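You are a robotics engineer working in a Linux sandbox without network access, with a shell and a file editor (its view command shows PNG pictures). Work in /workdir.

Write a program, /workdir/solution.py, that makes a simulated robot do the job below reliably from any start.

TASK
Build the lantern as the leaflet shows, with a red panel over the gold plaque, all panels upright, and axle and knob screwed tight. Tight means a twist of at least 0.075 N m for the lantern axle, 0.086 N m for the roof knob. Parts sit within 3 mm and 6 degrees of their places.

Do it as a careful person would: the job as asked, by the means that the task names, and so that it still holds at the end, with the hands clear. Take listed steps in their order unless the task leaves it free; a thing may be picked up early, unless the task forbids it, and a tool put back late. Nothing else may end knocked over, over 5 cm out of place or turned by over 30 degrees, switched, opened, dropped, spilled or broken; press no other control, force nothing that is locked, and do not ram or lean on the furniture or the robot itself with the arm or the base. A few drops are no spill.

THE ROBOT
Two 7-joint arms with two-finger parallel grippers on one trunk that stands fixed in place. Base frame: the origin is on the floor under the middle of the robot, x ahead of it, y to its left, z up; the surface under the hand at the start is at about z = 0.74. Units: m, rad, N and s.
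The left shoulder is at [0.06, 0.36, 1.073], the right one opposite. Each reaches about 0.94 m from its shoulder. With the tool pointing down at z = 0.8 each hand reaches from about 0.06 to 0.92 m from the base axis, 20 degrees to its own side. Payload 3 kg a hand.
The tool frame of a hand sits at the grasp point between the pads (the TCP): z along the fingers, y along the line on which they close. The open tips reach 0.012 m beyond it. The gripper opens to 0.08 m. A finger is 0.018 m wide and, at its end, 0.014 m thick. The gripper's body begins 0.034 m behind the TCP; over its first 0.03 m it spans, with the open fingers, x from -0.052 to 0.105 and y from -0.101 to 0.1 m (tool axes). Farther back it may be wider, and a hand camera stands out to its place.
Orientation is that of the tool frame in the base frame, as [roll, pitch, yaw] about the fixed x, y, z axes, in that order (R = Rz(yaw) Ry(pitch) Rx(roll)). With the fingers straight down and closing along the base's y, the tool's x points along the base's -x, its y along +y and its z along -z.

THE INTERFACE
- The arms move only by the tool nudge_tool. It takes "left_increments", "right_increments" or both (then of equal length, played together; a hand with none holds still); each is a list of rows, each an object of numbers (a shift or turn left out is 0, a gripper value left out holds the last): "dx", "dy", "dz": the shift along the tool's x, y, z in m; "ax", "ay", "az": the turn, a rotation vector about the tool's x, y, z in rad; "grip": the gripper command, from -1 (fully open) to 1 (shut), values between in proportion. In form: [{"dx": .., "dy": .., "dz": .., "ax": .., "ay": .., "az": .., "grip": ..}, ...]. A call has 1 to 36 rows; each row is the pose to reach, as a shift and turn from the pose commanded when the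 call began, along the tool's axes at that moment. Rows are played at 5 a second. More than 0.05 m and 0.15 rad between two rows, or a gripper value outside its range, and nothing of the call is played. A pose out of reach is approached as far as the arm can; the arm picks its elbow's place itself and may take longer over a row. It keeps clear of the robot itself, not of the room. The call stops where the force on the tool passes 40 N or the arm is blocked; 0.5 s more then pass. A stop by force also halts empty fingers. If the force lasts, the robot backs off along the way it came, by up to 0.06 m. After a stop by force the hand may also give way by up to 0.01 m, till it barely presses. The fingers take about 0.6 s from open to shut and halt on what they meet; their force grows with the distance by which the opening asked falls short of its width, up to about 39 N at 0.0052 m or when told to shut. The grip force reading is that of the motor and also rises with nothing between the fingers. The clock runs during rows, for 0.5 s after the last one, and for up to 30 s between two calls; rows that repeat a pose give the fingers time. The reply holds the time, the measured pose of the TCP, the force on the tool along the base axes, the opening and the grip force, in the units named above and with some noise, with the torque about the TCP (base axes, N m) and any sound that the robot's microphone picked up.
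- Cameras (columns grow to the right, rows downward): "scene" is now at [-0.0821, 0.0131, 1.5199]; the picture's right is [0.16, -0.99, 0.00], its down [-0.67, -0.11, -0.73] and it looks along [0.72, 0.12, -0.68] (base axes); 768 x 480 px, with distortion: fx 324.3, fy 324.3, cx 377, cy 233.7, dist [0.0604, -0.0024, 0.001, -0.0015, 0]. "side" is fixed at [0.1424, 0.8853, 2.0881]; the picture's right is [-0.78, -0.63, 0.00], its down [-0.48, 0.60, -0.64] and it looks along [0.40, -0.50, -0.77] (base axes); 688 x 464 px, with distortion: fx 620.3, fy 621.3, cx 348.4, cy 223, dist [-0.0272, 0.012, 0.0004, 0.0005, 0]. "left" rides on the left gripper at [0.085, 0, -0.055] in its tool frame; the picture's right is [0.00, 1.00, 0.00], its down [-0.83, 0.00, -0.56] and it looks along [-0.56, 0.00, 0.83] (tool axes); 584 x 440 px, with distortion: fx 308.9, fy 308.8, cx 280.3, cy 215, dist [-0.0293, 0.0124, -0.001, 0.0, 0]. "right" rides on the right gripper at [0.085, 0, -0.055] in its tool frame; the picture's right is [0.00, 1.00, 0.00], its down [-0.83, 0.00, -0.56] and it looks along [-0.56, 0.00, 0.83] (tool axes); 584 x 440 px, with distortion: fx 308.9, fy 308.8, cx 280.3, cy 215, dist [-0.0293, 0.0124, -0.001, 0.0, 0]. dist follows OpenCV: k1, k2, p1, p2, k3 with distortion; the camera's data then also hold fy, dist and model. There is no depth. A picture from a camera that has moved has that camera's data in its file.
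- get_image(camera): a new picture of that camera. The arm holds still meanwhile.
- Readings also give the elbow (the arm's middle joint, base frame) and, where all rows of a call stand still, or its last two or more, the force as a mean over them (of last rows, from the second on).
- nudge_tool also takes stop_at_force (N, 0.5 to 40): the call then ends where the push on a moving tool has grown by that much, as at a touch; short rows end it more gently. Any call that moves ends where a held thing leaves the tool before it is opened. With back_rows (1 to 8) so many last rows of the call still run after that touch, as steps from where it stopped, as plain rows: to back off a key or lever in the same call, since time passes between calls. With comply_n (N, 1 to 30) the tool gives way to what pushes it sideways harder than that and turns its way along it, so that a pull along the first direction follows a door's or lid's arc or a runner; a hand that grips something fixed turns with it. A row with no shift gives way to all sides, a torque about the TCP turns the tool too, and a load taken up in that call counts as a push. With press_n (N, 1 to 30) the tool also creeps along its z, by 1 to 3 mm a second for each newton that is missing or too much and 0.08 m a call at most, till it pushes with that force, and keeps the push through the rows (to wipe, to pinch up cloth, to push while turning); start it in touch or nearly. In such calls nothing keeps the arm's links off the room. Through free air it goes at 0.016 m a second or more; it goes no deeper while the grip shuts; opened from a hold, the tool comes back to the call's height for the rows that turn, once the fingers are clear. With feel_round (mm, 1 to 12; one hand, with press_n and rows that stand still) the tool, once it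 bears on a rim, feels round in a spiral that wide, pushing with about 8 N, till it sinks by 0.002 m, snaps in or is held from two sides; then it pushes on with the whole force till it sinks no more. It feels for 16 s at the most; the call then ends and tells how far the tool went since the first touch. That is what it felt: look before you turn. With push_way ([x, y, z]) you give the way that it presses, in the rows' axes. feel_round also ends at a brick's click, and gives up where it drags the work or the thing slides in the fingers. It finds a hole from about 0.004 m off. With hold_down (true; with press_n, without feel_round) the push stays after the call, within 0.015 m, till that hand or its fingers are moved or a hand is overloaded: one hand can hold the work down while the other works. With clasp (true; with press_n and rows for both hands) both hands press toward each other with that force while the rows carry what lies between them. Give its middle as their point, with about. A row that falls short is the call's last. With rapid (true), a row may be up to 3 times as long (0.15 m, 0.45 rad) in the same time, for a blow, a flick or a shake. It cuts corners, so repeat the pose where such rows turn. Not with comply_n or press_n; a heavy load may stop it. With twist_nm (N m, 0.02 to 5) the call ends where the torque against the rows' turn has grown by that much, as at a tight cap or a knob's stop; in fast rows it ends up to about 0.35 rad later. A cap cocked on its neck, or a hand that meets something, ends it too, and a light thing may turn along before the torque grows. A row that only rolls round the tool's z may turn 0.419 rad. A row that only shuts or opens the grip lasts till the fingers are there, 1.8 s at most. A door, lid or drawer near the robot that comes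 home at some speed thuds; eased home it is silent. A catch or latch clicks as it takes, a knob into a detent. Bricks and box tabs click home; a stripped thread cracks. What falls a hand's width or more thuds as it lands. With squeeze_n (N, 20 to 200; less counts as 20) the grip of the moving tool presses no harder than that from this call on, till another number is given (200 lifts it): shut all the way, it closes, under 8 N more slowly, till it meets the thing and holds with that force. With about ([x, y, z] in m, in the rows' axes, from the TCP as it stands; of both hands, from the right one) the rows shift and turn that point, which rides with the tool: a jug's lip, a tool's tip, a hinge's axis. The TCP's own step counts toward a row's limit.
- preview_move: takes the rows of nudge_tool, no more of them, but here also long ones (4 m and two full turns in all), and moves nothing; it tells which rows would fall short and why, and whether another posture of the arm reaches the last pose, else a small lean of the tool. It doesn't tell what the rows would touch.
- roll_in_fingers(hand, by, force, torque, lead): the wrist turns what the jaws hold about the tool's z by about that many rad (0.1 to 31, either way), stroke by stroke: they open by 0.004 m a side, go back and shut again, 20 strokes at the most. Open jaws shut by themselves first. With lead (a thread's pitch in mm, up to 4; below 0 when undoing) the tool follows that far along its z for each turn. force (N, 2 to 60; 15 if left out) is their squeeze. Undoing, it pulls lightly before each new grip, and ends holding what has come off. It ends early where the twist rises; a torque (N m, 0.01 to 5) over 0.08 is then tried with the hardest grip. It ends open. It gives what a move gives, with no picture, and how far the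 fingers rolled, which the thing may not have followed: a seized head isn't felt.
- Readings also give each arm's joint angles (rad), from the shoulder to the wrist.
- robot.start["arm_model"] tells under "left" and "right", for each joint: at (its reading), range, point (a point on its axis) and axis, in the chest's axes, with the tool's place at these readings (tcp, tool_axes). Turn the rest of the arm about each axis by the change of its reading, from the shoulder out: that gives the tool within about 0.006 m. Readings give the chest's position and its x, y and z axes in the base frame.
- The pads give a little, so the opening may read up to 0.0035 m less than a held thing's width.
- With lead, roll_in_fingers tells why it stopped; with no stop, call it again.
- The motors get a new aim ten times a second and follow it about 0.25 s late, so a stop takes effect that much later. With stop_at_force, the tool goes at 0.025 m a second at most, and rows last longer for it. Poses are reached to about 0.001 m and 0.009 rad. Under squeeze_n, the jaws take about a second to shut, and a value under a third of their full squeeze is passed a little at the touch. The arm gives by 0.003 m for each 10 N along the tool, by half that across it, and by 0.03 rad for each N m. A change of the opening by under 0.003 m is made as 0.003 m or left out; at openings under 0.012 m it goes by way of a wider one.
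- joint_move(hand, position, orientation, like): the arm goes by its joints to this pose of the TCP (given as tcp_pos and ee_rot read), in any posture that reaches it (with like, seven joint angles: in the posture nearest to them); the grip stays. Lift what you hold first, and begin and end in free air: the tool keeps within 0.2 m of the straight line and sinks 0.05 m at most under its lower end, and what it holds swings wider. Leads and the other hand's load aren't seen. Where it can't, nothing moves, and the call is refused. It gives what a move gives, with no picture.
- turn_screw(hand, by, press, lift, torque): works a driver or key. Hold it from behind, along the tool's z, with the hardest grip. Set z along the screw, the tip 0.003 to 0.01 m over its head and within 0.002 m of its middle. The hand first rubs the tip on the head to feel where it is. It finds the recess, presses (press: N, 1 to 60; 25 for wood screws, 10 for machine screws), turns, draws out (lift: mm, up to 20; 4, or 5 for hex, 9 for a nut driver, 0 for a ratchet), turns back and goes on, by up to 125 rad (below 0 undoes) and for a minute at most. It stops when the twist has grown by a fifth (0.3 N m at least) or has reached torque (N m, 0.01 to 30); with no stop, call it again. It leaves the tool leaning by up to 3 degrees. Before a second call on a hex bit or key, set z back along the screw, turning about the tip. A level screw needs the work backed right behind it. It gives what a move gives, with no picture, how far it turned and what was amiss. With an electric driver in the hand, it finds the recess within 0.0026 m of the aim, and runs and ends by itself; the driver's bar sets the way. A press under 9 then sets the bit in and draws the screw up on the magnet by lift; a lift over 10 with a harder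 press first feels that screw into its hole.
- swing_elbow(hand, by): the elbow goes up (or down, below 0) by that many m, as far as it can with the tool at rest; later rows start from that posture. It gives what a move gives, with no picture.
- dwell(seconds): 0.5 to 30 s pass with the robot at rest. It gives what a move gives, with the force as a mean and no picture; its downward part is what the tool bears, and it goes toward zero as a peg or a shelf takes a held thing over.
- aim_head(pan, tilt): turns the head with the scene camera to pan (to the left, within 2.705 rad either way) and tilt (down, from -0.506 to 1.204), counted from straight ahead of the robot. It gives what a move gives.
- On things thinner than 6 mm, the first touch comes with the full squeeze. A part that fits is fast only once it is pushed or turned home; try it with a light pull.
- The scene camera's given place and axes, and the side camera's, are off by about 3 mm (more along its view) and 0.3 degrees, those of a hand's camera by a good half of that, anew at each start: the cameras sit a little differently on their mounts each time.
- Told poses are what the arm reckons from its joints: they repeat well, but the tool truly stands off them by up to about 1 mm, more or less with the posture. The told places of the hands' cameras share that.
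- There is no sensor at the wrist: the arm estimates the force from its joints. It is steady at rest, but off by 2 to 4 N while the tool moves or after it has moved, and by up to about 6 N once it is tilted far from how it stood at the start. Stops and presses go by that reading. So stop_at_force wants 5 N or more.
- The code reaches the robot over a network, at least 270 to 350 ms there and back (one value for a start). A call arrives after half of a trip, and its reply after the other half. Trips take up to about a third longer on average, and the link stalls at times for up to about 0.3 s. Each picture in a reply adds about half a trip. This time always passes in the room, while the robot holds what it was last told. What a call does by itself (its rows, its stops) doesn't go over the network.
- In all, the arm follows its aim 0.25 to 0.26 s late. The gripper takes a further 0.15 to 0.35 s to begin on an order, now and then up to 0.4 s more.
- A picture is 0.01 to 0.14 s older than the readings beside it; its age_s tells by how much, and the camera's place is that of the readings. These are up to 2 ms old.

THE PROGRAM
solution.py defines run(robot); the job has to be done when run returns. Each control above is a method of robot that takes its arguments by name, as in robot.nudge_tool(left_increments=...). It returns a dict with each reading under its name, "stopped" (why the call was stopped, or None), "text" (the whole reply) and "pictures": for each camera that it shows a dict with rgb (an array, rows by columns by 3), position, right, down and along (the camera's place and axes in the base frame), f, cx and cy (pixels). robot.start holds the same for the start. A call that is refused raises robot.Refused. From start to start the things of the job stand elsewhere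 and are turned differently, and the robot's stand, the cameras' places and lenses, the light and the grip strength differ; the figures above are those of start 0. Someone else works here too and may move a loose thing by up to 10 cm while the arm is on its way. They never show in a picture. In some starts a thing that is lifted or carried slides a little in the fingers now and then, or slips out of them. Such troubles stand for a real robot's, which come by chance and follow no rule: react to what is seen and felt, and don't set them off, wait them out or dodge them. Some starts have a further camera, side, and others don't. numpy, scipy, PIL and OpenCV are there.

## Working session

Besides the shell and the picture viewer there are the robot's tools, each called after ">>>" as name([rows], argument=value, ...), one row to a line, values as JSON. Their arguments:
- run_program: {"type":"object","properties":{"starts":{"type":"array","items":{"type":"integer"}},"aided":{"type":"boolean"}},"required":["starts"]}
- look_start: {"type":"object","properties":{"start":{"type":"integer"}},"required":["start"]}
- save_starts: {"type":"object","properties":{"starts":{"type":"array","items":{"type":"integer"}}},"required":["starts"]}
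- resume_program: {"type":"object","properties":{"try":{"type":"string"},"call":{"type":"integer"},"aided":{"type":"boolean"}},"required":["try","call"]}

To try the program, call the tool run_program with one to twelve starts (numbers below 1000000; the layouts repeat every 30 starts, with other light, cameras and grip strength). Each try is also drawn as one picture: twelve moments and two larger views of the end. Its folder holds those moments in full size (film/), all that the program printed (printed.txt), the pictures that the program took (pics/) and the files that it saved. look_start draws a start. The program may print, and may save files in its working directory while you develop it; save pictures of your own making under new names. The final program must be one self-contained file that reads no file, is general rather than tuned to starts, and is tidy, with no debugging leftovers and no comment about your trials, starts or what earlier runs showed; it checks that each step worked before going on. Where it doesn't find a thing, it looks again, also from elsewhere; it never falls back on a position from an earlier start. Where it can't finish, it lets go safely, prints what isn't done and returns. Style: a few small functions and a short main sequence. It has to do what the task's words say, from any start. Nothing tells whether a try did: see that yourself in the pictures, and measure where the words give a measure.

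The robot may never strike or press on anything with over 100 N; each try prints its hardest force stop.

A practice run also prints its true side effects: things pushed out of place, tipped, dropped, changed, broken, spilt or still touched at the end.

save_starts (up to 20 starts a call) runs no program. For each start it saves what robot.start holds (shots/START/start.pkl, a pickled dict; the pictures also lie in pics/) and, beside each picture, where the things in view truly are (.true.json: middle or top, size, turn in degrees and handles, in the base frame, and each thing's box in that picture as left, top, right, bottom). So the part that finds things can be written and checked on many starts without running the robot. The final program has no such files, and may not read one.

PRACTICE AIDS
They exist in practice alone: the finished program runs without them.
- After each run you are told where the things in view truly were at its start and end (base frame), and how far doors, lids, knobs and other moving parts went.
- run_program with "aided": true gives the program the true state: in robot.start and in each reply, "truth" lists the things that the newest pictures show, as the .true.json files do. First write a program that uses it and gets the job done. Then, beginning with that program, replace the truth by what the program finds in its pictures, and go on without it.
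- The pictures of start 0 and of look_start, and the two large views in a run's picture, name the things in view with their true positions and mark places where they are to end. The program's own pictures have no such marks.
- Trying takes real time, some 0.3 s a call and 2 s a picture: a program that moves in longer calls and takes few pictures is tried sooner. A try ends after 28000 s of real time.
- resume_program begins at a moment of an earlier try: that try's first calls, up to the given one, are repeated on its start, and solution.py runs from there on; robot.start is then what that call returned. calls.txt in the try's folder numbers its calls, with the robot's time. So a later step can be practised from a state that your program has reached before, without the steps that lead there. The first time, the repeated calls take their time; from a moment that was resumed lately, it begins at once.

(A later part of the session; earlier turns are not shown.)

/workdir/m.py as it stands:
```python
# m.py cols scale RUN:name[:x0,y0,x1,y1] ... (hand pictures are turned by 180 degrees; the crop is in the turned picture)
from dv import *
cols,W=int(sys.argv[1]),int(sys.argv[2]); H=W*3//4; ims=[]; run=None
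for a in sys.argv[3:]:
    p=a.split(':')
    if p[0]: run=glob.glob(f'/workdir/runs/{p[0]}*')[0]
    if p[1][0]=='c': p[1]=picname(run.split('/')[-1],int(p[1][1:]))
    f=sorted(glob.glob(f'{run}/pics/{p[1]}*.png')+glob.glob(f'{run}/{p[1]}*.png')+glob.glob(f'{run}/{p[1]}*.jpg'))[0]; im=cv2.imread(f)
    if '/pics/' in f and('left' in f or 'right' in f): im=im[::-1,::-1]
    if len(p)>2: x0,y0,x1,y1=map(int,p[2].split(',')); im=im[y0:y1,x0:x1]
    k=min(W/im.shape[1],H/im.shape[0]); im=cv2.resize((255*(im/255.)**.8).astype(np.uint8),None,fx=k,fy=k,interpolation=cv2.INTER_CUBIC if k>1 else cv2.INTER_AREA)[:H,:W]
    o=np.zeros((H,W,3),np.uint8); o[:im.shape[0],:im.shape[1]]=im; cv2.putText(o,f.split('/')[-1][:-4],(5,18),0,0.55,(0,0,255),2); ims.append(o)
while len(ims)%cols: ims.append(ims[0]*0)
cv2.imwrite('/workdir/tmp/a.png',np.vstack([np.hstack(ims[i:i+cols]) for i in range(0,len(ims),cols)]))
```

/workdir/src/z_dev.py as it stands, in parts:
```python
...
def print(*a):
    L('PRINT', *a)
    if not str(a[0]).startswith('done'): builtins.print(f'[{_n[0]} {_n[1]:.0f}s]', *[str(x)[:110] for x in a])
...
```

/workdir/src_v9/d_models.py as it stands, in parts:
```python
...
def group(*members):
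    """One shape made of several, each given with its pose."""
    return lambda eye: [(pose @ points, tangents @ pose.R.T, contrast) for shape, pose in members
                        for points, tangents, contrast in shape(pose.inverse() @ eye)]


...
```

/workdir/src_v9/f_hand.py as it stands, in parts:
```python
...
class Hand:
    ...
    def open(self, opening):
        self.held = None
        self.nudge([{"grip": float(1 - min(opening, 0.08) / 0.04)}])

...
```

View /workdir/runs/032_start162/film.png

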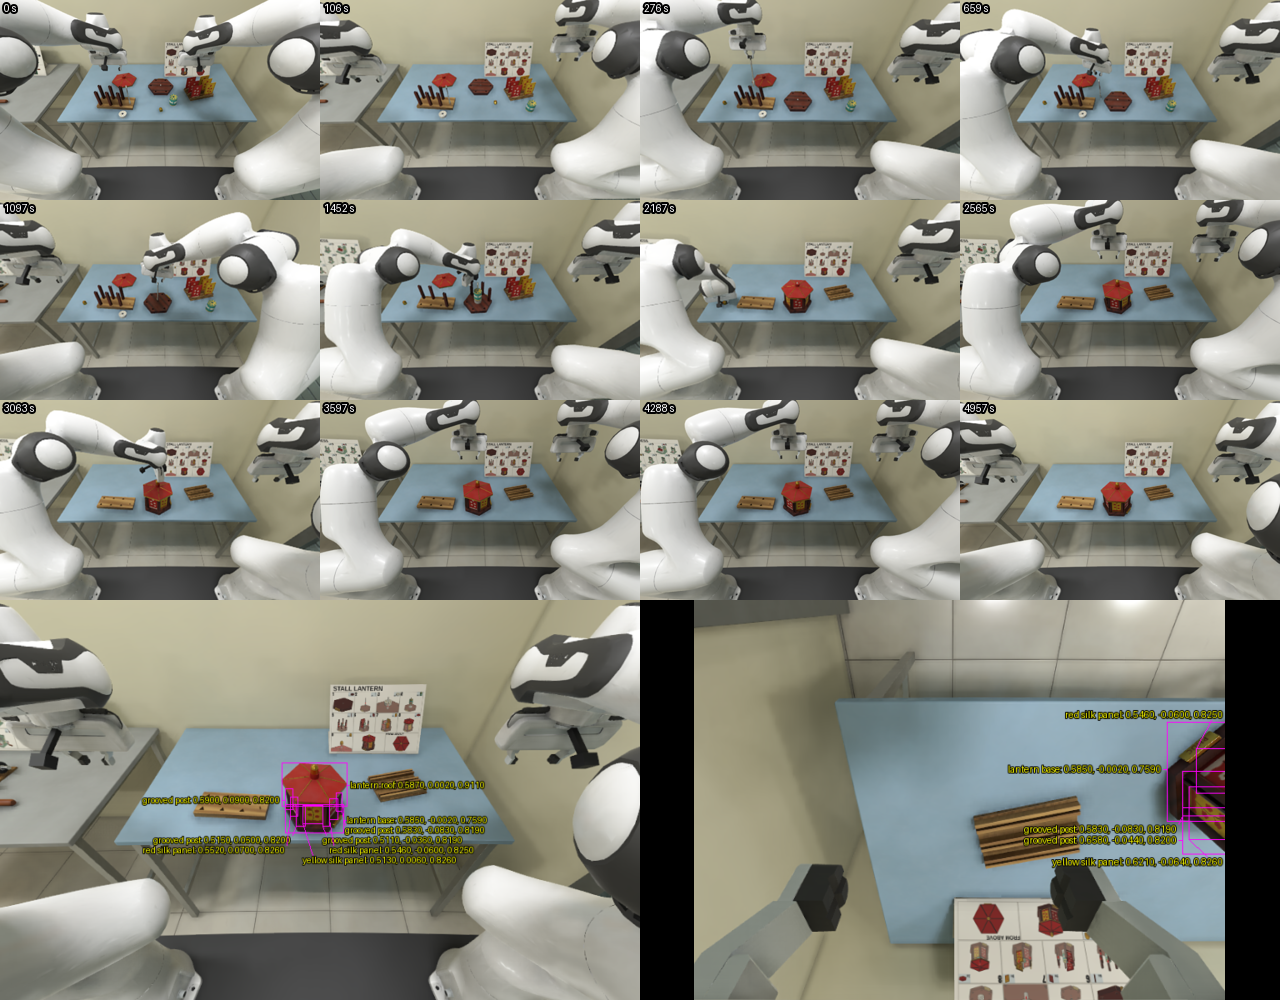

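```bash
cd /workdir && W=175 ./l 032_start162 676 731 | grep -v "search \[[a-z]*\] \[.[^6]" | grep -vE "fit (fit_any|st )" | grep -E "PRINT|fit|DROP|MISS|sf|press|base|plan|located" | head -50
```

```text
[677 1990s] fit height_over_seat panel_top [.5818 -.0704 .7656] d [0 0 2.6] [0 0 6] share 1.00
[677 1990s] fit height_over_seat panel_top [.5817 -.0704 .7659] d [0 0 -5.1] [0 0 9] share .90
[677 1990s] fit height_over_seat panel_top [.5818 -.0703 .7743] d [0 .1 -4.7] [0 0 6] share .81
[677 1990s] fit height_over_seat panel_top [.5818 -.0703 .7843] d [.1 .1 -3.7] [0 0 4] share .63
[677 1990s] fit height_over_seat panel_top [.5819 -.0701 .7947] d [.1 .3 -2.3] [0 0 2] share .44
[677 1990s] PRINT done: yellow panel on side 6
[677 1990s] plan roof left [0 0 .052] .029 twists -2.53 -1.19 stretch .683 .629 cost 1.6 2.0 lean .55 [.6146 -.0042 .8795] .0s
[680 2000s] fit see_lantern <lambda> [.6146 -.0041 .7398] d [0 .1 -.2] [0 0 20] share .41
[683 2009s] nudge l 2 {sf: 10} [.8957 .3024 .7932] F [.3 .8 -.4] o .0465 .0 q [0 1.2 .1 1 -.8 .6 -1.9]
[686 2015s] DROP roof
[688 2018s] PRINT trouble: injected drop
[711 2080s] > fit_any_way roof
[711 2080s] fit_any_way [.8847 .1606 .7678] [.01 0 1] .78
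[711 2080s] located [.8847 .1606 .7675] [0 0 1] axis [0 0 1]
[711 2080s] plan roof left [0 0 .052] .029 twists -2.93 -.91 stretch .684 .655 cost 1.7 1.9 lean .55 [.6137 -.0036 .8795] .0s
[713 2093s] fit see_lantern <lambda> [.6142 -.0032 .7396] d [.5 .5 -.4] [0 0 -2] share .41
[716 2102s] nudge l 2 {sf: 10} [.8857 .1604 .7928] F [.4 -1.8 -.4] o .0468 .1 q [0 1.2 .4 1 -.9 .5 -2.4]
[720 2114s] MISS (3 0)
[721 2114s] fit see_held roof [.615 -.0039 .9647] d [0 -.1 -.3] [2 0 -2] share .65
[721 2114s] fit see_held roof [.615 -.0039 .9647] d [-.1 -.1 -.3] [2 0 -2] share .65
[723 2118s] nudge l 22 {sf: 8} [.6118 -.0046 .9929] F [.3 1.0 .5] o .0286 23.1 q [.5 .7 .3 1.2 -.6 1.7 -.6] TOUCH6
[724 2119s] nudge l 18 {sf: 8} [.612 -.0045 .992] F [1.0 1.0 -1.3] o .0277 22.5 q [.5 .7 .3 1.2 -.6 1.7 -.6] TOUCH3
[725 2128s] nudge l 1 {press_n: 10 feel_round: 4} [.6146 -.0036 .9406] F [.1 1.0 .5] o .0277 22.8 q [.5 .8 .3 1.3 -.6 1.6 -.6] stopped in row 1 (left hand): it sank and bears 
[726 2129s] nudge l 3 {sf: 8} [.6146 -.0036 .9406] F [.4 .6 .0] o .0277 23.3 q [.5 .8 .3 1.3 -.6 1.6 -.6] TOUCH3
[727 2147s] nudge l 1 {press_n: 10 feel_round: 4} [.6147 .0011 .936] F [-1.3 -4.0 7.4] o .0277 22.6 q [.5 .8 .3 1.3 -.5 1.6 -.6] the left tool went since the first touch: [.00
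[730 2150s] fit height_over_seat roof [.6161 -.0027 .8773] d [1.8 .5 -2.2] [-1 0 -89] share .29
[730 2150s] fit height_over_seat roof [.6152 -.0011 .8835] d [.9 2.1 -4] [-2 -1 -102] share .34
[730 2150s] fit height_over_seat roof [.6151 -.0031 .8962] d [.8 .2 .7] [0 0 -20] share .26
[730 2150s] fit height_over_seat roof [.6145 -.0032 .9037] d [.2 0 -.8] [0 0 -2] share .07
[730 2150s] fit height_over_seat roof [.614 -.003 .9132] d [-.2 .2 -.3] [0 0 8] share .05
[730 2150s] PRINT done: roof
```

```bash
cd /workdir && python m.py 3 640 032_start162:c721 :c730 :c740 :c754 :c761 :film/07
```

```text
(no output)
```

View /workdir/tmp/a.png

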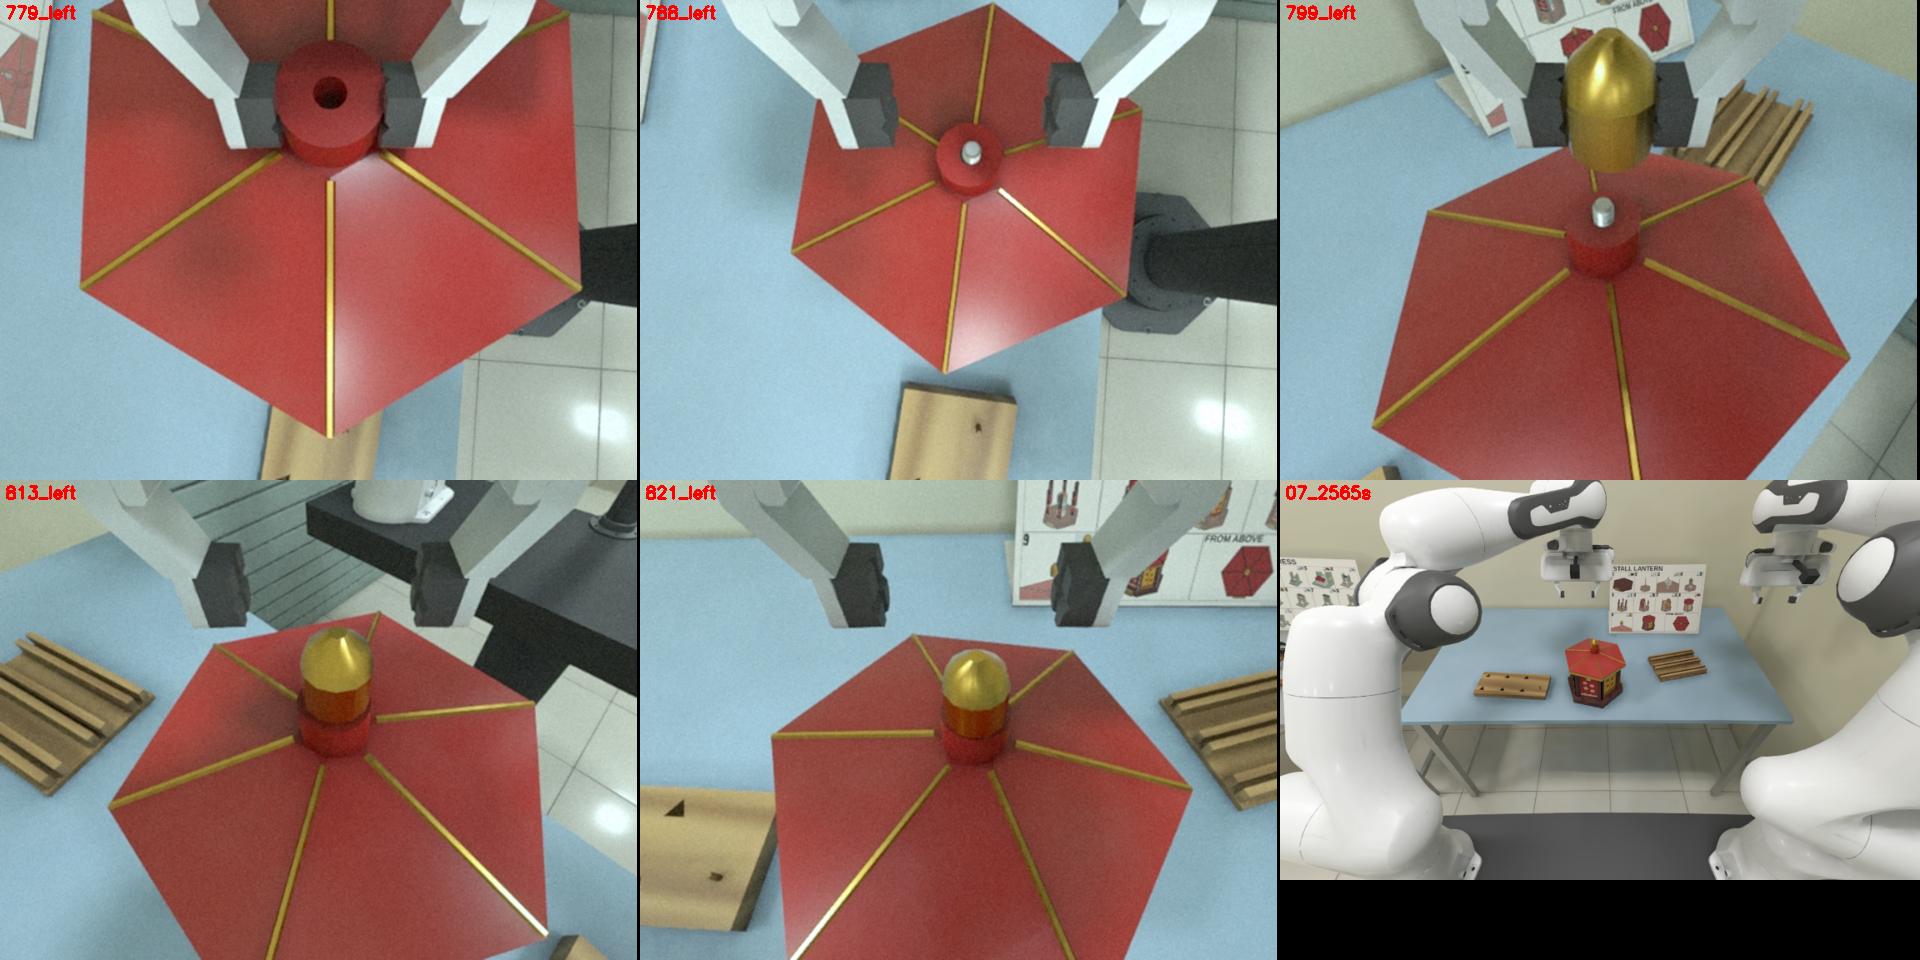

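```bash
cd /workdir && python - <<'E'
import glob,re
for f in sorted(glob.glob('runs/02[6-9]*/log.txt')+glob.glob('runs/03*/log.txt')):
    P={};R=[];last=None;K={}
    for l in open(f):
        m=re.match(r'\[(\d+) .*fit height_over_seat (\w+)_shape \[([^\]]*)\] d \[([^\]]*)\] \[([^\]]*)\] share (.*)',l)
        if m and m.group(2) in('panel_top','roof','knob'): P.setdefault((m.group(2),m.group(1)),[]).append((float(m.group(6)),float(m.group(3).split()[2]),m.group(5).split()[2]))
    if P: print(f.split('/')[1][9:],'panel',[round((max(v)[1]-.763)*1e3,1) for k,v in P.items() if k[0]=='panel_top'],'roof',[(round((max(v)[1]-.8795)*1e3,1),max(v)[0],max(v)[2]) for k,v in P.items() if k[0]=='roof'],'knob',[round((max(v)[1]-.934)*1e3,1) for k,v in P.items() if k[0]=='knob'][:5])
E
for r in 029_start109 029_start106 028_start79 028_start90 028_start76; do echo $r; awk '/done: yellow panel on side 6/{f=1} /done: roof/{f=0} f' runs/$r/log.txt | grep -E "sf|stop_at|press_n|see_lantern" | cut -c1-140 | sed 's/  */ /g' | tail -4; done; ls runs/032_start162/pics | tail -3; cat runs/029_start109/printed.txt | tail -3
```

```text
70 panel [-1.6] roof [] knob []
76 panel [-0.3, 2.4, -1.9, -1.2, -1.0, 11.5] roof [] knob []
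79 panel [1.5, 10.3, -1.7, 0.6, 1.9] roof [] knob []
90 panel [1.9, -0.6, 2.5, 3.7, 1.2, -0.6] roof [] knob []
106 panel [0.1, 2.8, -0.2, 2.4, -0.3, 3.4] roof [(2.0, 0.65, '-5.')] knob [8.6, 4.5, 1.2, 0.7]
109 panel [0.9, 3.3, 0.0, 3.0, 0.4, 1.6] roof [(0.0, 0.8, '-12.')] knob [6.4, 2.7, 0.2, -0.7]
120 panel [-0.6, 8.5, 10.8, 26.0] roof [] knob []
150 panel [14.5] roof [] knob []
162 panel [2.6, 1.9, 2.2, 2.4, 2.1, 2.6] roof [(4.0, 0.34, '-102.')] knob [7.9, 4.2, 4.6, 4.8, 4.2]
029_start109
[321 896s] fit see_lantern <lambda> [0.6798 0.0087 0.7399] d [-4.1 -0.3 -0.1] [ 0. 0. -2.] share 0.38
[324 904s] nudge l 2 {'stop_at_force': 10} [0.947, 0.2927, 0.7923] F [0.1, -3.5, 1.7] o 0.0466 0.1 q [-0.1 1.5 0.3 0.7 -0.9 0.4 -2.4] 
[331 922s] nudge l 22 {'stop_at_force': 8} [0.6805, 0.0086, 0.9735] F [0.8, -1.2, -2.1] o 0.028 27.3 q [ 0.5 0.6 0.2 1.5 -0.9 1.2 -1.2] 
[332 925s] nudge l 13 {'stop_at_force': 8} [0.6805, 0.0086, 0.9325] F [1.1, -0.1, -1.0] o 0.0278 27.2 q [ 0.5 0.7 0.2 1.5 -1. 1.1 -1.1]
029_start106
[296 821s] fit see_lantern <lambda> [ 0.6284 -0.0007 0.7399] d [ 1.3 0.8 -0.1] [-0. 1. 3.] share 0.43
[299 830s] nudge l 2 {'stop_at_force': 10} [0.9123, 0.2424, 0.7925] F [-3.0, -1.1, -0.7] o 0.0466 0.1 q [ 0.1 1.3 0.1 1. -1. 0.4 -1.9]
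[307 851s] nudge l 22 {'stop_at_force': 8} [0.6294, -0.0004, 0.9332] F [-1.6, -3.8, 0.3] o 0.0277 44.4 q [ 0.6 1. 0.1 1. -0.6 1.8 -0.7
028_start79
028_start90
[339 888s] fit see_lantern <lambda> [0.6574 0.0396 0.7402] d [ 0.6 -0.4 0.2] [ 0. -0. 21.] share 0.43
[342 897s] nudge l 2 {'stop_at_force': 10} [0.9481, 0.4049, 0.7928] F [-1.0, 0.6, -1.6] o 0.0467 0.1 q [-0.2 1.4 0.2 0.7 -0.9 0.4 -2.3] 
[406 1068s] nudge l 2 {'stop_at_force': 6} [0.6753, 0.6305, 0.8236] F [0.6, -0.3, -2.5] o 0.0275 32.9 q [-0.3 0.7 -0.2 1.7 0.2 0.7 -0.1]
028_start76
998_right.png
999_scene.json
999_scene.png
[58 211s] trouble: the axle doesn't go in
end at call 403 time 1253.8
```

```bash
cd /workdir && W=150 ./l 032_start162 575 678 'PRINT|MISS|sf: 8|see_lan' | sed 's/q \[.*\] TOUCH/TOUCH/; s/q \[.*//' ; python m.py 2 900 032_start162:c680:120,60,480,330 :c713:120,60,480,330 029_start109:c321:120,60,480,330 029_start106:c296:120,60,480,330
```

```text
[579 1773s] MISS (3.5 0)
[580 1773s] fit see_lantern <lambda> [.6134 -.0032 .7399] d [-.9 .1 -.1] [0 0 -4] share .55
[589 1791s] PRINT done: red panel on side 1
[597 1816s] MISS (0 0)
[598 1816s] fit see_lantern <lambda> [.6136 -.0036 .74] d [.2 -.3 0] [1 0 4] share .65
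[606 1832s] PRINT done: red panel on side 3
[612 1850s] MISS (0 0)
[613 1850s] fit see_lantern <lambda> [.6136 -.0027 .74] d [0 1 0] [0 0 2] share .56
[623 1869s] PRINT done: red panel on side 5
[632 1891s] MISS (0 3)
[633 1891s] fit see_lantern <lambda> [.6138 -.0028 .74] d [.2 -.1 0] [0 0 3] share .53
[642 1909s] PRINT done: yellow panel on side 2
[651 1932s] fit see_lantern <lambda> [.6133 -.003 .74] d [-.5 -.3 0] [0 0 -21] share .44
[661 1950s] PRINT done: yellow panel on side 4
[669 1973s] fit see_lantern <lambda> [.6145 -.0042 .74] d [1.2 -1.2 0] [0 0 -1] share .35
[677 1990s] PRINT done: yellow panel on side 6
```

View /workdir/tmp/a.png

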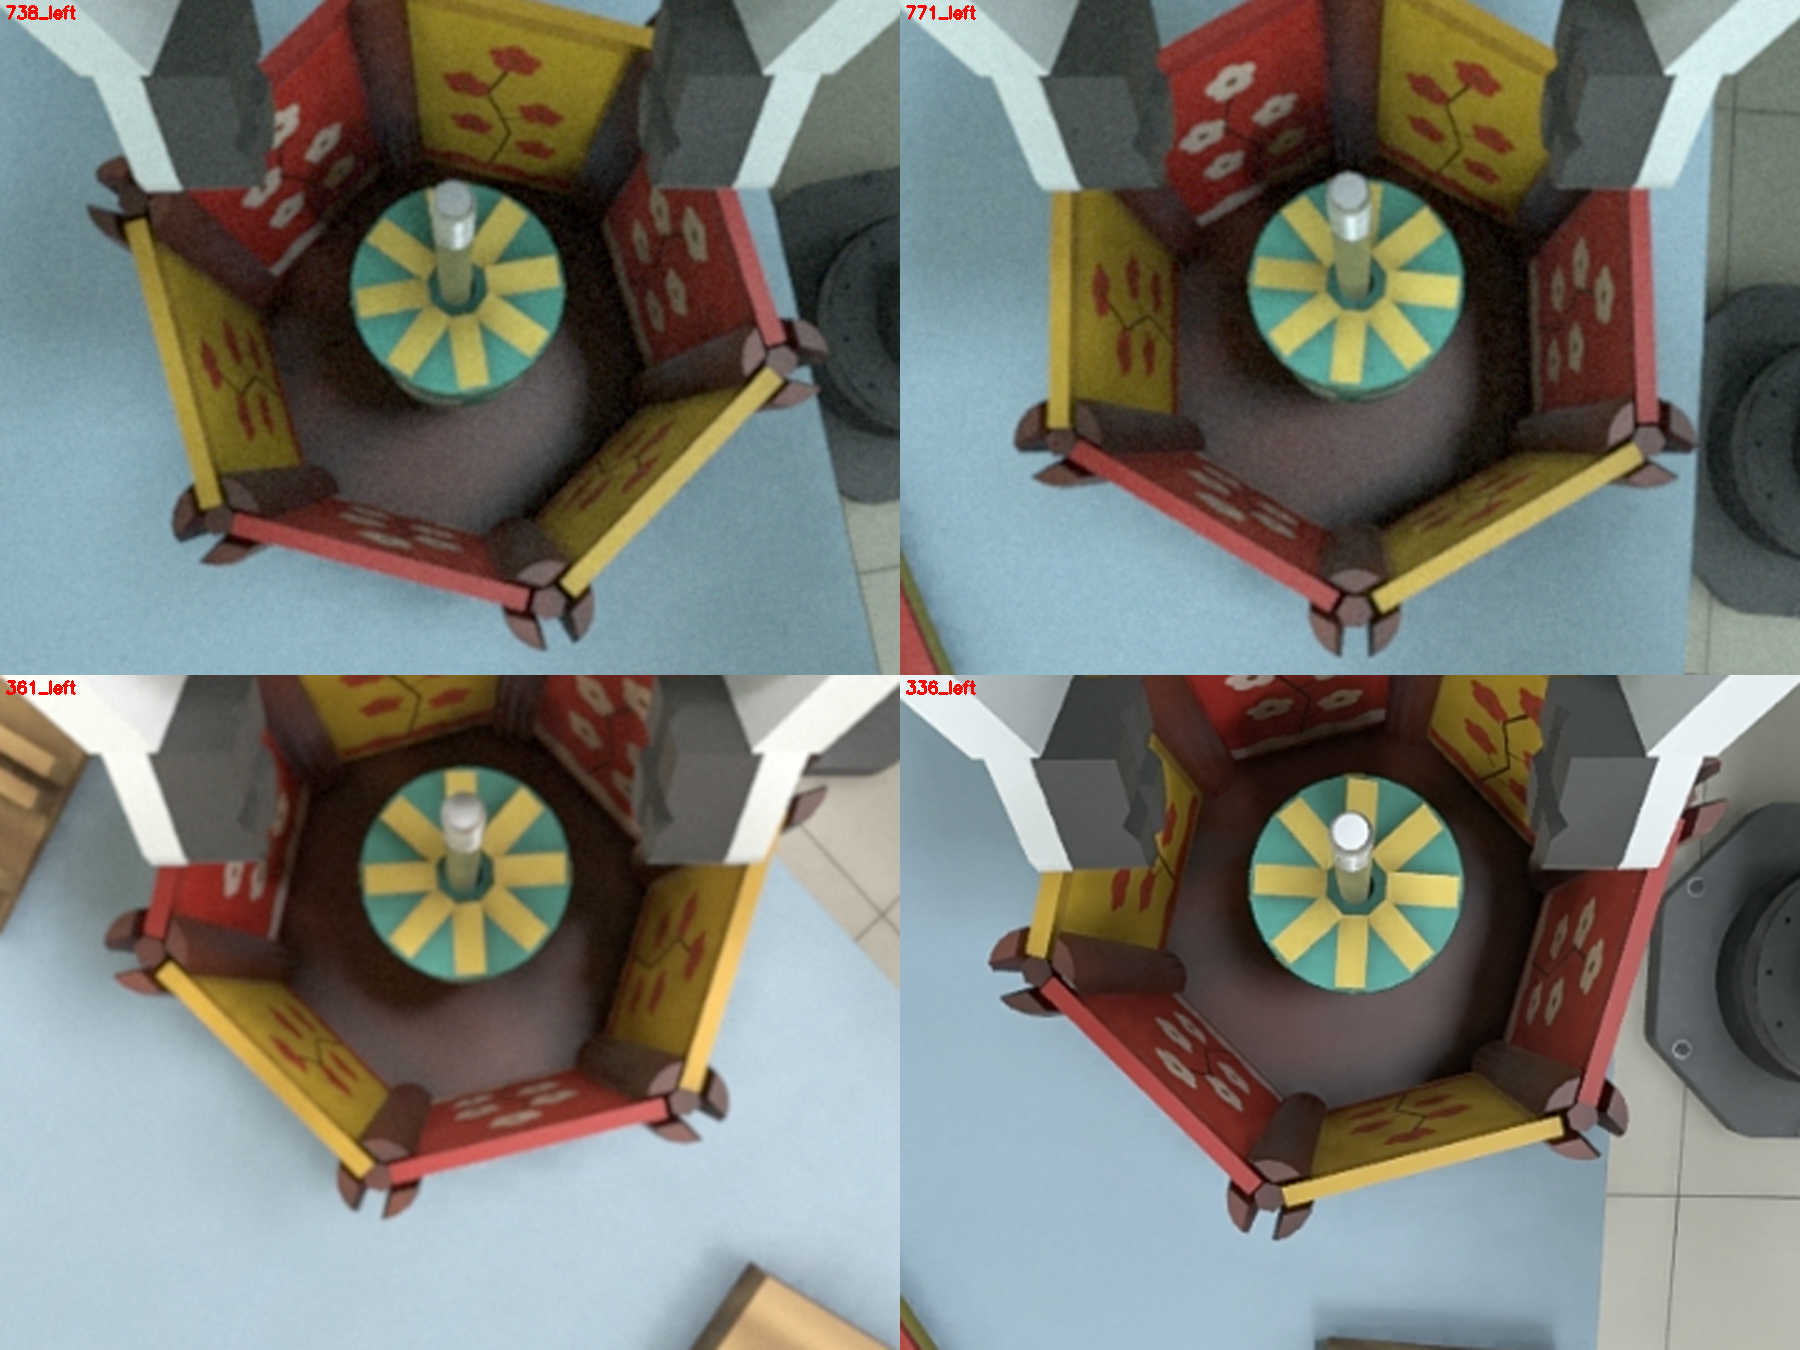

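```bash
cd /workdir && W=150 ./l 032_start150 305 410 'PRINT|MISS|DROP|stop_at_force.: 8|see_lan|located|plan|> (take|hand_o|draw)|fit_any_way \[|hunt \[' | sed 's/q \[.*\] TOUCH/TOUCH/; s/q \[.*//' ; echo; W=150 ./l 032_start139 325 440 'PRINT|MISS|DROP|stop_at_force.: 8|see_lan|located|plan|> (take|hand_o|draw)|fit_any_way \[|hunt \[' | sed 's/q \[.*\] TOUCH/TOUCH/; s/q \[.*//'; for r in 150 139; do grep "pic " runs/032_start$r/log.txt | awk '{n=substr($1,2)+0; if(n>310&&n<410) printf "%d ",n}'; echo; done
```

```text
[312 890s] DROP red panel 1
[314 893s] PRINT trouble: injected drop
[334 930s] hunt [.592 .087 .8178] [-.02 .17 .99]
[342 965s] hunt [.5915 .0856 .8234] [-.03 .2 .98]
[342 965s] fit_any_way [.5907 .0809 .8243] [-.02 .25 .97] .46
[349 986s] hunt [.7192 -.1472 .8089] [.05 .01 1]
[349 986s] fit_any_way [.7206 -.147 .81] [.03 .01 1] .53
[349 986s] located [.7206 -.147 .81] [-.01 .03 1] axis [.03 .01 1]
[349 986s] plan red panel 1 right [0 0 .113] .005 twists 1.07 .37 stretch .614 .585 cost 4.9 2.5 lean .03 [.582 .0607 .8095] .0s
[349 986s] > take red panel 1 right
[356 1010s] MISS (3.5 0)
[357 1010s] fit see_lantern <lambda> [.6483 .0261 .7399] d [2.2 2.1 -.1] [0 0 -2] share .24
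[359 1012s] fit see_lantern <lambda> [.648 .0254 .7399] d [-.4 -.7 -.1] [0 0 -3] share .26
[361 1016s] nudge r 25 {sf: 8} [.5861 .065 .9977] F [.2 1.2 1.3] o .005 35.8 TOUCH6
[362 1018s] nudge r 22 {sf: 8} [.5848 .0643 .9947] F [.2 1.8 1.0] o .005 36.0 TOUCH4
[363 1020s] MISS (0 0)
[364 1020s] fit see_lantern <lambda> [.6474 .0261 .7399] d [-.5 .7 -.1] [0 0 8] share .26
[366 1028s] nudge r 25 {sf: 8} [.5838 .0621 .9239] F [-.3 .6 3.1] o .005 36.5 
[372 1037s] PRINT trouble: the red panel 1 isnt seen in its place
[391 1073s] hunt [.6098 .0945 .8255] [-.04 .47 .88]
[399 1111s] hunt [.6028 .0961 .8248] [-.18 .47 .86]
[399 1111s] fit_any_way [.6003 .0956 .8289] [-.14 .47 .87] .33
[406 1131s] hunt [.604 .0962 .8268] [-.19 .47 .86]
[406 1131s] fit_any_way [.6008 .0947 .8289] [-.15 .51 .85] .29
[406 1131s] PRINT trouble: the red panel 1 cant be found

[331 949s] DROP red panel 1
[333 952s] PRINT trouble: injected drop
[353 990s] hunt [.581 .0004 .8126] [.04 -.26 .96]
[361 1024s] hunt [.615 .0063 .8473] [-.01 -.56 .83]
[361 1024s] fit_any_way [.608 .0102 .852] [.02 -.6 .8] .21
[369 1050s] hunt [.7765 -.1955 .8073] [.06 .02 1]
[369 1050s] fit_any_way [.7776 -.1955 .8087] [.04 .01 1] .62
[369 1050s] located [.7776 -.1955 .8087] [0 -.04 1] axis [.04 .01 1]
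[369 1050s] PRINT trouble: no hand gets at the red panel 2
[388 1086s] hunt [.5861 .0297 .8341] [.06 -.01 1]
[396 1122s] hunt [.7778 -.1966 .8015] [.05 .01 1]
[396 1122s] fit_any_way [.7775 -.1957 .8077] [.04 .01 1] .56
[396 1122s] located [.7775 -.1957 .8077] [0 .04 1] axis [.04 .01 1]
[396 1122s] plan red panel 3 right [0 0 .113] .005 twists 1.60 1.12 stretch .697 .546 cost 2.9 2.6 lean .00 [.5844 -.009 .8095] .0s
[396 1122s] > take red panel 3 right
[403 1140s] PRINT trouble: the red panel 3 has slipped out of the fingers
[423 1178s] hunt [.8329 -.184 .8104] [-.01 .06 1]
[431 1215s] hunt [.8303 -.1811 .8068] [.07 .04 1]
[431 1215s] fit_any_way [.8307 -.181 .8087] [.09 .03 1] .48
[439 1241s] hunt [.8276 -.1776 .8053] [.14 -.05 .99]
[439 1241s] fit_any_way [.8295 -.18 .8092] [.09 .02 1] .49
[439 1241s] located [.8295 -.18 .8092] [0 -.09 1] axis [.09 .02 1]
[439 1241s] PRINT trouble: no hand gets at the red panel 2
324 325 328 329 332 333 334 337 339 342 345 347 349 351 353 357 359 364 370 372 381 382 385 386 389 390 391 394 396 399 401 403 406 
312 314 318 324 327 329 343 344 347 348 351 352 353 356 358 361 364 366 369 378 379 382 383 386 387 388 391 393 396 399 401 
```

```bash
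cd /workdir && python m.py 4 480 032_start150:c325 :c337 :c339 :c342 :c357 :c372 :c394 :c396 032_start139:c344 :c356 :c358 :c361 :c364 :c379 :c391 :film/09
```

```text
(no output)
```

View /workdir/tmp/a.png

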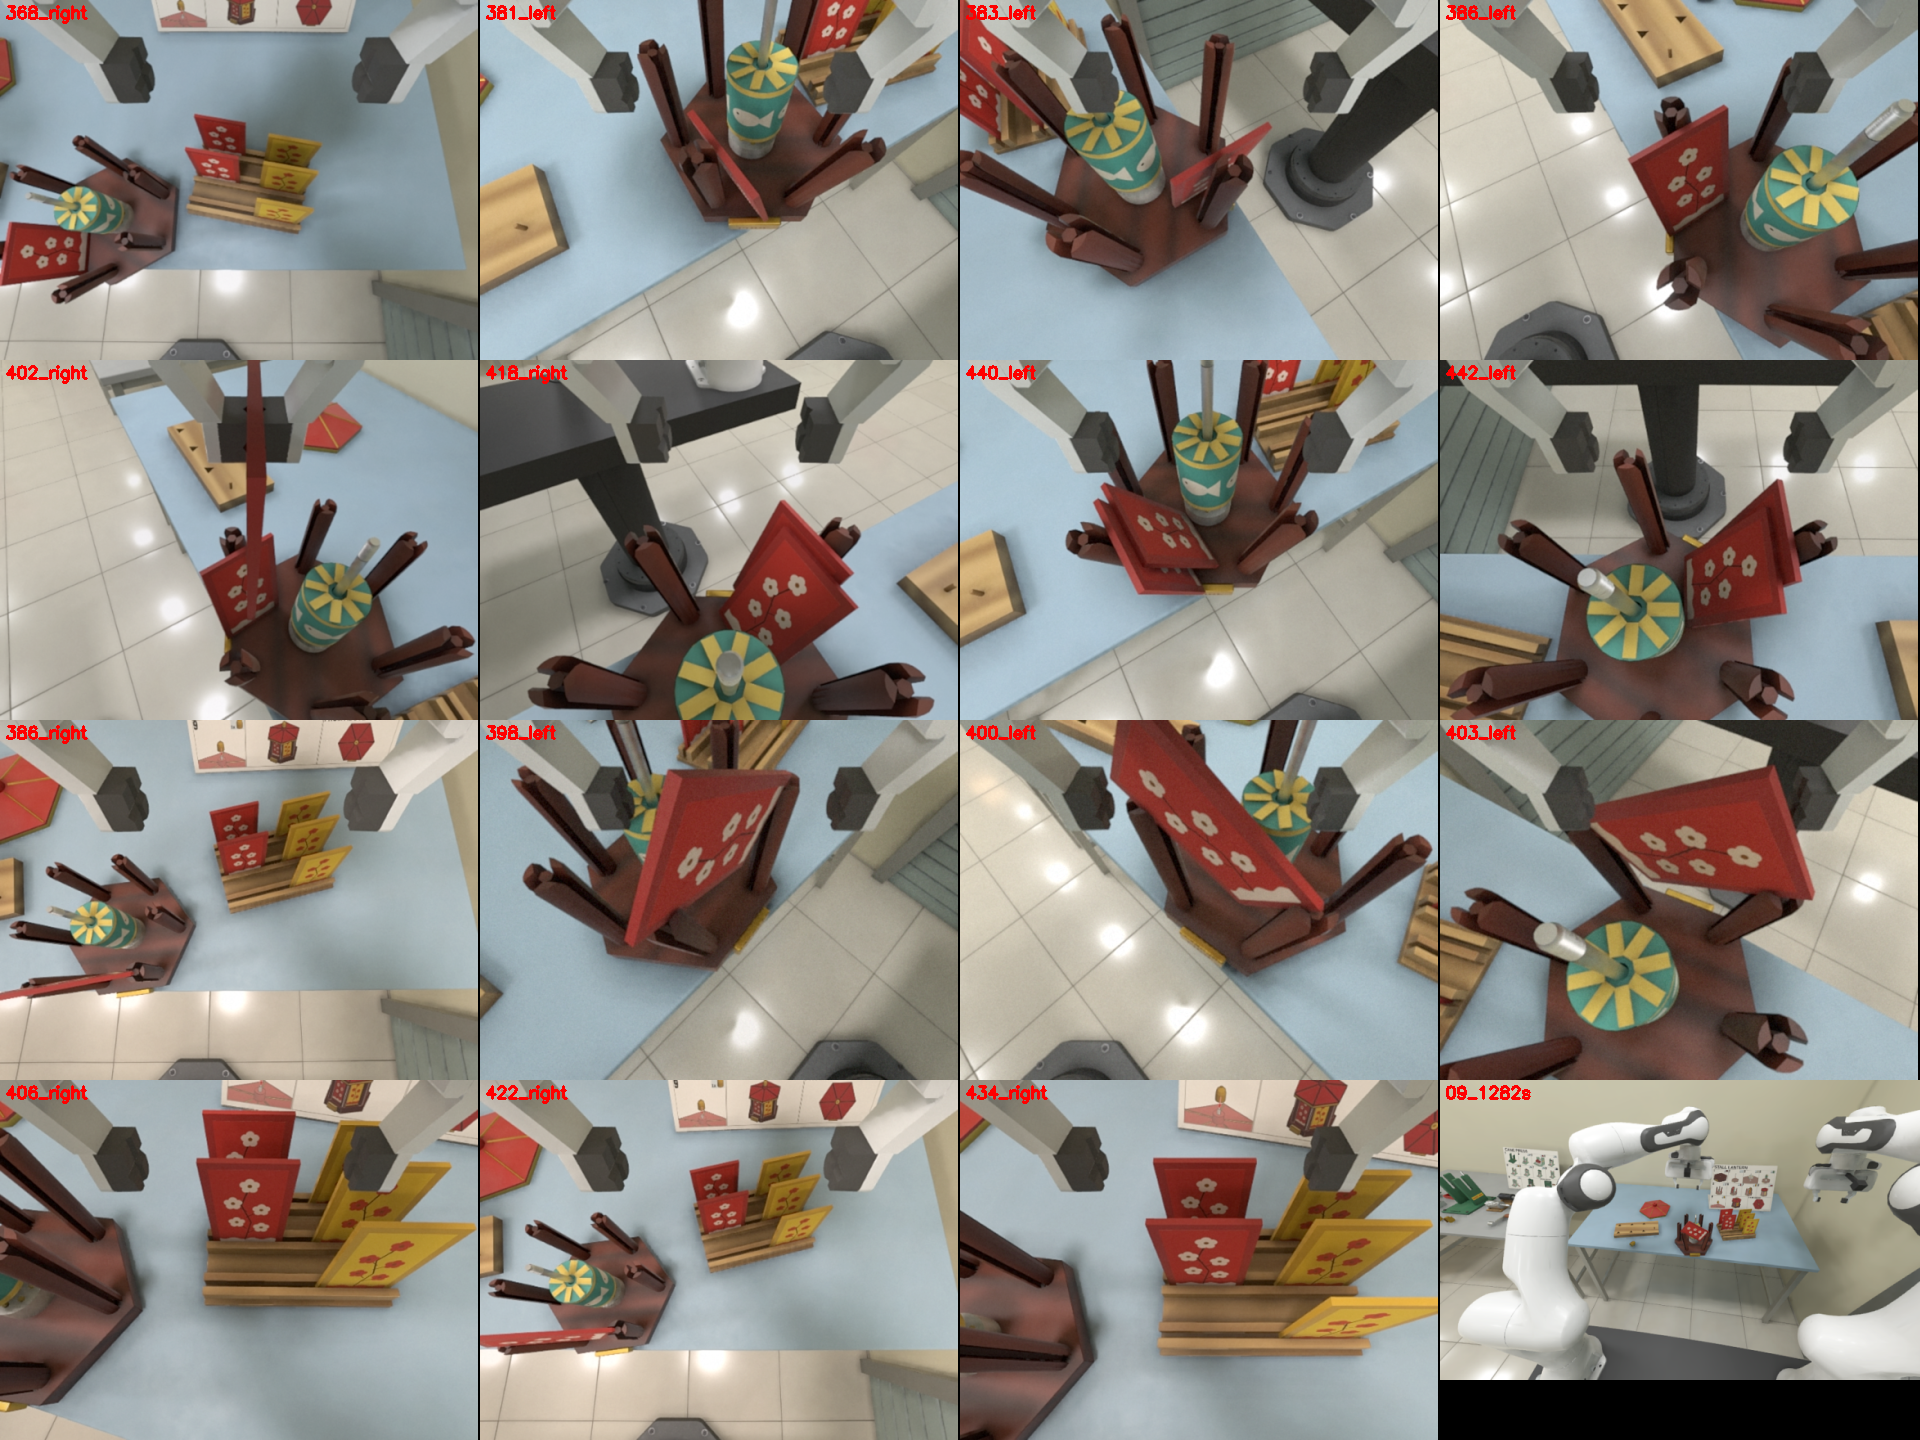

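```bash
cd /workdir && W=140 ./l 032_start152 20 150 'PRINT|DROP|stop_at_force|located|plan|> (take|hand_o|draw|drag|stand)|fit_any_way \[|hunt \[|  knob|st knob' | sed 's/q \[.*\] TOUCH/TOUCH/; s/q \[.*//' ; echo; W=140 ./l 032_start150 20 85 'PRINT|DROP|stop_at_force|located|plan|> (take|hand_o|draw|drag|stand)|fit_any_way \[|hunt \[|  knob|st knob|limit' | sed 's/q \[.*\] TOUCH/TOUCH/; s/q \[.*//'; for r in 152 150; do grep "pic " runs/032_start$r/log.txt | awk '{n=substr($1,2)+0; if(n>20&&n<150) printf "%d ",n}'; echo; done
```

```text
[21 47s] nudge r 2 {sf: 10} [.5315 -.0623 .7561] F [-1.5 -4.3 1.3] o .0443 .1 
[26 56s] DROP knob
[28 60s] PRINT trouble: injected drop
[48 96s] hunt [.6817 -.1432 .7624] [-.1 .33 .94]
[55 124s] hunt [.6844 -.1461 .7528] [-.57 -.78 -.25]
[55 124s] fit_any_way [.6842 -.1458 .7494] [-.59 -.81 -.01] .81
[55 124s] located [.6842 -.1458 .7522] [-1 0 0] axis [-.59 -.81 0]
[55 124s] > stand_up knob
[55 124s] > draw_free knob
[55 124s] > drag knob
[57 146s] nudge r 11 {sf: 6} [.6769 -.1555 .7777] F [-.7 -.2 1.1] o .0 24.1 TOUCH8
[64 161s] hunt [.6807 -.1433 .7523] [-.56 -.83 -.01]
[64 161s] fit_any_way [.6805 -.1431 .7494] [-.56 -.83 0] .87
[64 161s] located [.6805 -.1431 .7522] [-1 0 0] axis [-.56 -.83 0]
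[64 161s] > draw_free knob
[64 161s] > drag knob
[66 184s] nudge r 11 {sf: 6} [.6736 -.1523 .7771] F [.4 -.2 1.6] o .0 20.9 TOUCH8
[73 199s] hunt [.6679 -.1351 .7523] [-.5 -.86 0]
[73 199s] fit_any_way [.6681 -.1343 .7499] [-.55 -.83 0] .86
[73 199s] located [.6681 -.1343 .7522] [-1 0 0] axis [-.55 -.83 0]
[73 199s] > draw_free knob
[73 199s] > drag knob
[75 223s] nudge r 11 {sf: 6} [.661 -.144 .7778] F [-2.5 1.3 -1.3] o .0 24.4 TOUCH8
[83 240s] hunt [.6575 -.1281 .7522] [-.65 -.76 0]
[83 240s] fit_any_way [.6584 -.1275 .7492] [-.61 -.79 .01] .89
[83 240s] located [.6584 -.1275 .7522] [-1 0 0] axis [-.61 -.79 0]
[83 240s] PRINT trouble: no hand gets at the knob
[102 286s] hunt [.6585 -.1248 .7604] [.03 .43 .9]
[109 314s] hunt [.6579 -.1282 .7523] [-.61 -.79 -.04]
[109 314s] fit_any_way [.6583 -.1277 .7493] [-.58 -.81 -.04] .89
[109 314s] located [.6583 -.1277 .7522] [-1 0 0] axis [-.58 -.81 0]
[109 314s] > stand_up knob
[109 314s] plan knob right [-.004 0 .013] .025 twists .57 -.74 stretch .638 .564 cost 6.5 .8 lean .40 [.5948 -.601 .7522] .0s
[109 314s] > take knob right
[112 339s] nudge r 2 {sf: 10} [.6608 -.1242 .7618] F [-.8 -3.4 -1.6] o .0431 .0 TOUCH2
[112 339s] PRINT trouble: the right hand met something on its way to the knob
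[131 372s] hunt [.6583 -.1244 .7605] [0 .35 .94]
[138 399s] hunt [.6578 -.1281 .7524] [-.62 -.78 -.04]
[138 399s] fit_any_way [.6581 -.1277 .7495] [-.6 -.8 -.03] .91
[138 399s] located [.6581 -.1277 .7522] [-1 0 0] axis [-.6 -.8 0]
[138 399s] > stand_up knob
[138 399s] plan knob left [-.004 0 .013] .025 twists -1.53 -1.33 stretch .696 .622 cost 9.0 .9 lean .40 [.7575 .4852 .7522] .0s
[138 399s] > take knob left
[143 432s] nudge l 2 {sf: 10} [.6601 -.1252 .7568] F [-1.6 -2.8 .9] o .0431 .0 
[144 432s] PRINT trouble: the knob isnt seen where it was

[20 53s] knob [.6452 .095 .7522] [-.08 1 0] share .77
[20 53s] > stand_up knob
[20 53s] plan knob left [-.004 0 .013] .025 twists -1.09 -.32 stretch .559 .669 cost .4 .2 lean .00 [.7645 .6473 .7522] .0s
[20 53s] > take knob left
[23 61s] nudge l 2 {sf: 10} [.6441 .109 .7562] F [1.7 .8 .0] o .0418 .1 
[26 72s] DROP knob
[28 75s] PRINT trouble: injected drop
[48 112s] hunt [.8024 .399 .7603] [-.3 -.68 .67]
[56 147s] hunt [.807 .4096 .7532] [.76 -.59 -.29]
[56 147s] fit_any_way [.8062 .4095 .7536] [.75 -.66 -.03] .66
[56 147s] located [.8062 .4095 .7522] [-1 0 0] axis [.75 -.66 0]
[56 147s] > drag base
[58 169s] nudge l 12 {sf: 6} [.8185 .061 .778] F [.9 2.3 1.8] o .0001 .1 
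[58 169s] PRINT trouble: the left hand stopped in row 9 (left hand): the force on the tool passed its limit at 40 N (the readings are from a
[69 189s] > drag base
[72 204s] nudge l 11 {sf: 6} [.818 .062 .7779] F [.6 1.5 .8] o .0 28.2 TOUCH8
[73 206s] nudge l 21 [.8174 .0628 .778] F [.0 .9 .0] o .0085 .0 
[73 206s] PRINT trouble: the left hand stopped in row 2 (left hand): the force on the tool passed its limit at 40 N (the readings are from a
[84 226s] > drag base
22 38 39 42 43 46 47 48 51 53 55 60 62 64 69 71 73 78 80 83 92 93 96 97 100 101 102 105 107 109 111 121 122 125 126 129 130 131 134 136 138 142 144 
22 24 38 39 42 43 46 47 48 51 53 56 67 68 69 82 83 84 91 92 93 96 98 112 113 116 117 120 121 122 125 127 130 132 134 136 138 140 144 146 148 
```

```bash
cd /workdir && W=210 ./l 032_start150 55 90 | grep -vE "search|fit " | head -24;  python m.py 4 480 032_start152:c55 :c64 :c83 :c111 :c142 :c144 :film/02 :film/05
```

```text
[55 147s] nudge l 13 [.802 .386 .8923] F [.7 -.2 1.0] o .08 .1 q [-.2 .8 .1 1.3 .1 1 1.4]
[56 147s] > hunt knob
[56 147s] hunt [.807 .4096 .7532] [.76 -.59 -.29]
[56 147s] > fit_any_way knob
[56 147s] fit_any_way [.8062 .4095 .7536] [.75 -.66 -.03] .66
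[56 147s] located [.8062 .4095 .7522] [-1 0 0] axis [.75 -.66 0]
[56 147s] > lay_down left
[56 147s] > lay_down right
[56 147s] > drag base
[57 166s] nudge l 26 [.8178 .0622 .7926] F [1.6 1.9 .4] o .0 25.5 q [.1 1.1 .4 1.1 -.4 .6 0]
[58 169s] nudge l 12 {sf: 6} [.8185 .061 .778] F [.9 2.3 1.8] o .0001 .1 q [.1 1.2 .3 1.1 -.4 .6 0] stopped in row 9 (left hand): the force on the tool passed its limit at 40 N (the readings are from after the 
[58 169s] PRINT trouble: the left hand stopped in row 9 (left hand): the force on the tool passed its limit at 40 N (the readings are from after the stop); the commanded pose is now the measured one
[58 169s] > recover
[59 170s] nudge l 1 [.8186 .0615 .778] F [1.1 1.9 .7] o .015 .1 q [.1 1.2 .3 1.1 -.4 .6 0]
[60 172s] nudge l 2 [.8058 .0686 .8254] F [.6 .4 .4] o .015 .0 q [.1 1 .4 1.3 -.4 .6 0]
[61 178s] nudge l 23 [.4197 .5 1.12] F [.5 .6 -.3] o .015 .1 q [-.5 -.5 .1 2.5 .1 1.2 -.4]
[62 179s] nudge r 1 [.42 -.4998 1.1198] F [-.1 1.3 -.1] o .08 .1 q [-.1 -.6 -.2 2.5 -.1 1.2 -.3]
[63 180s] nudge r 2 [.4198 -.5 1.1698] F [.9 1.3 -.4] o .08 .0 q [-.1 -.6 -.2 2.4 -.1 1.3 -.3]
[64 182s] nudge r 5 [.4202 -.4998 1.1196] F [.2 .9 .0] o .08 .0 q [-.1 -.5 -.2 2.5 -.1 1.2 -.3]
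[64 182s] > survey
[65 186s] nudge l 11 [.6605 .2805 1.12] F [-1.8 -1.3 -.5] o .08 .0 q [-.2 .4 .4 1.3 -.1 1.7 .2]
[66 189s] nudge r 11 [.6592 -.1995 1.1195] F [-.8 1.2 -.4] o .08 .1 q [.2 .5 .1 1.3 0 1.8 .3]
[69 189s] > lay_down left
[69 189s] > lay_down right
```

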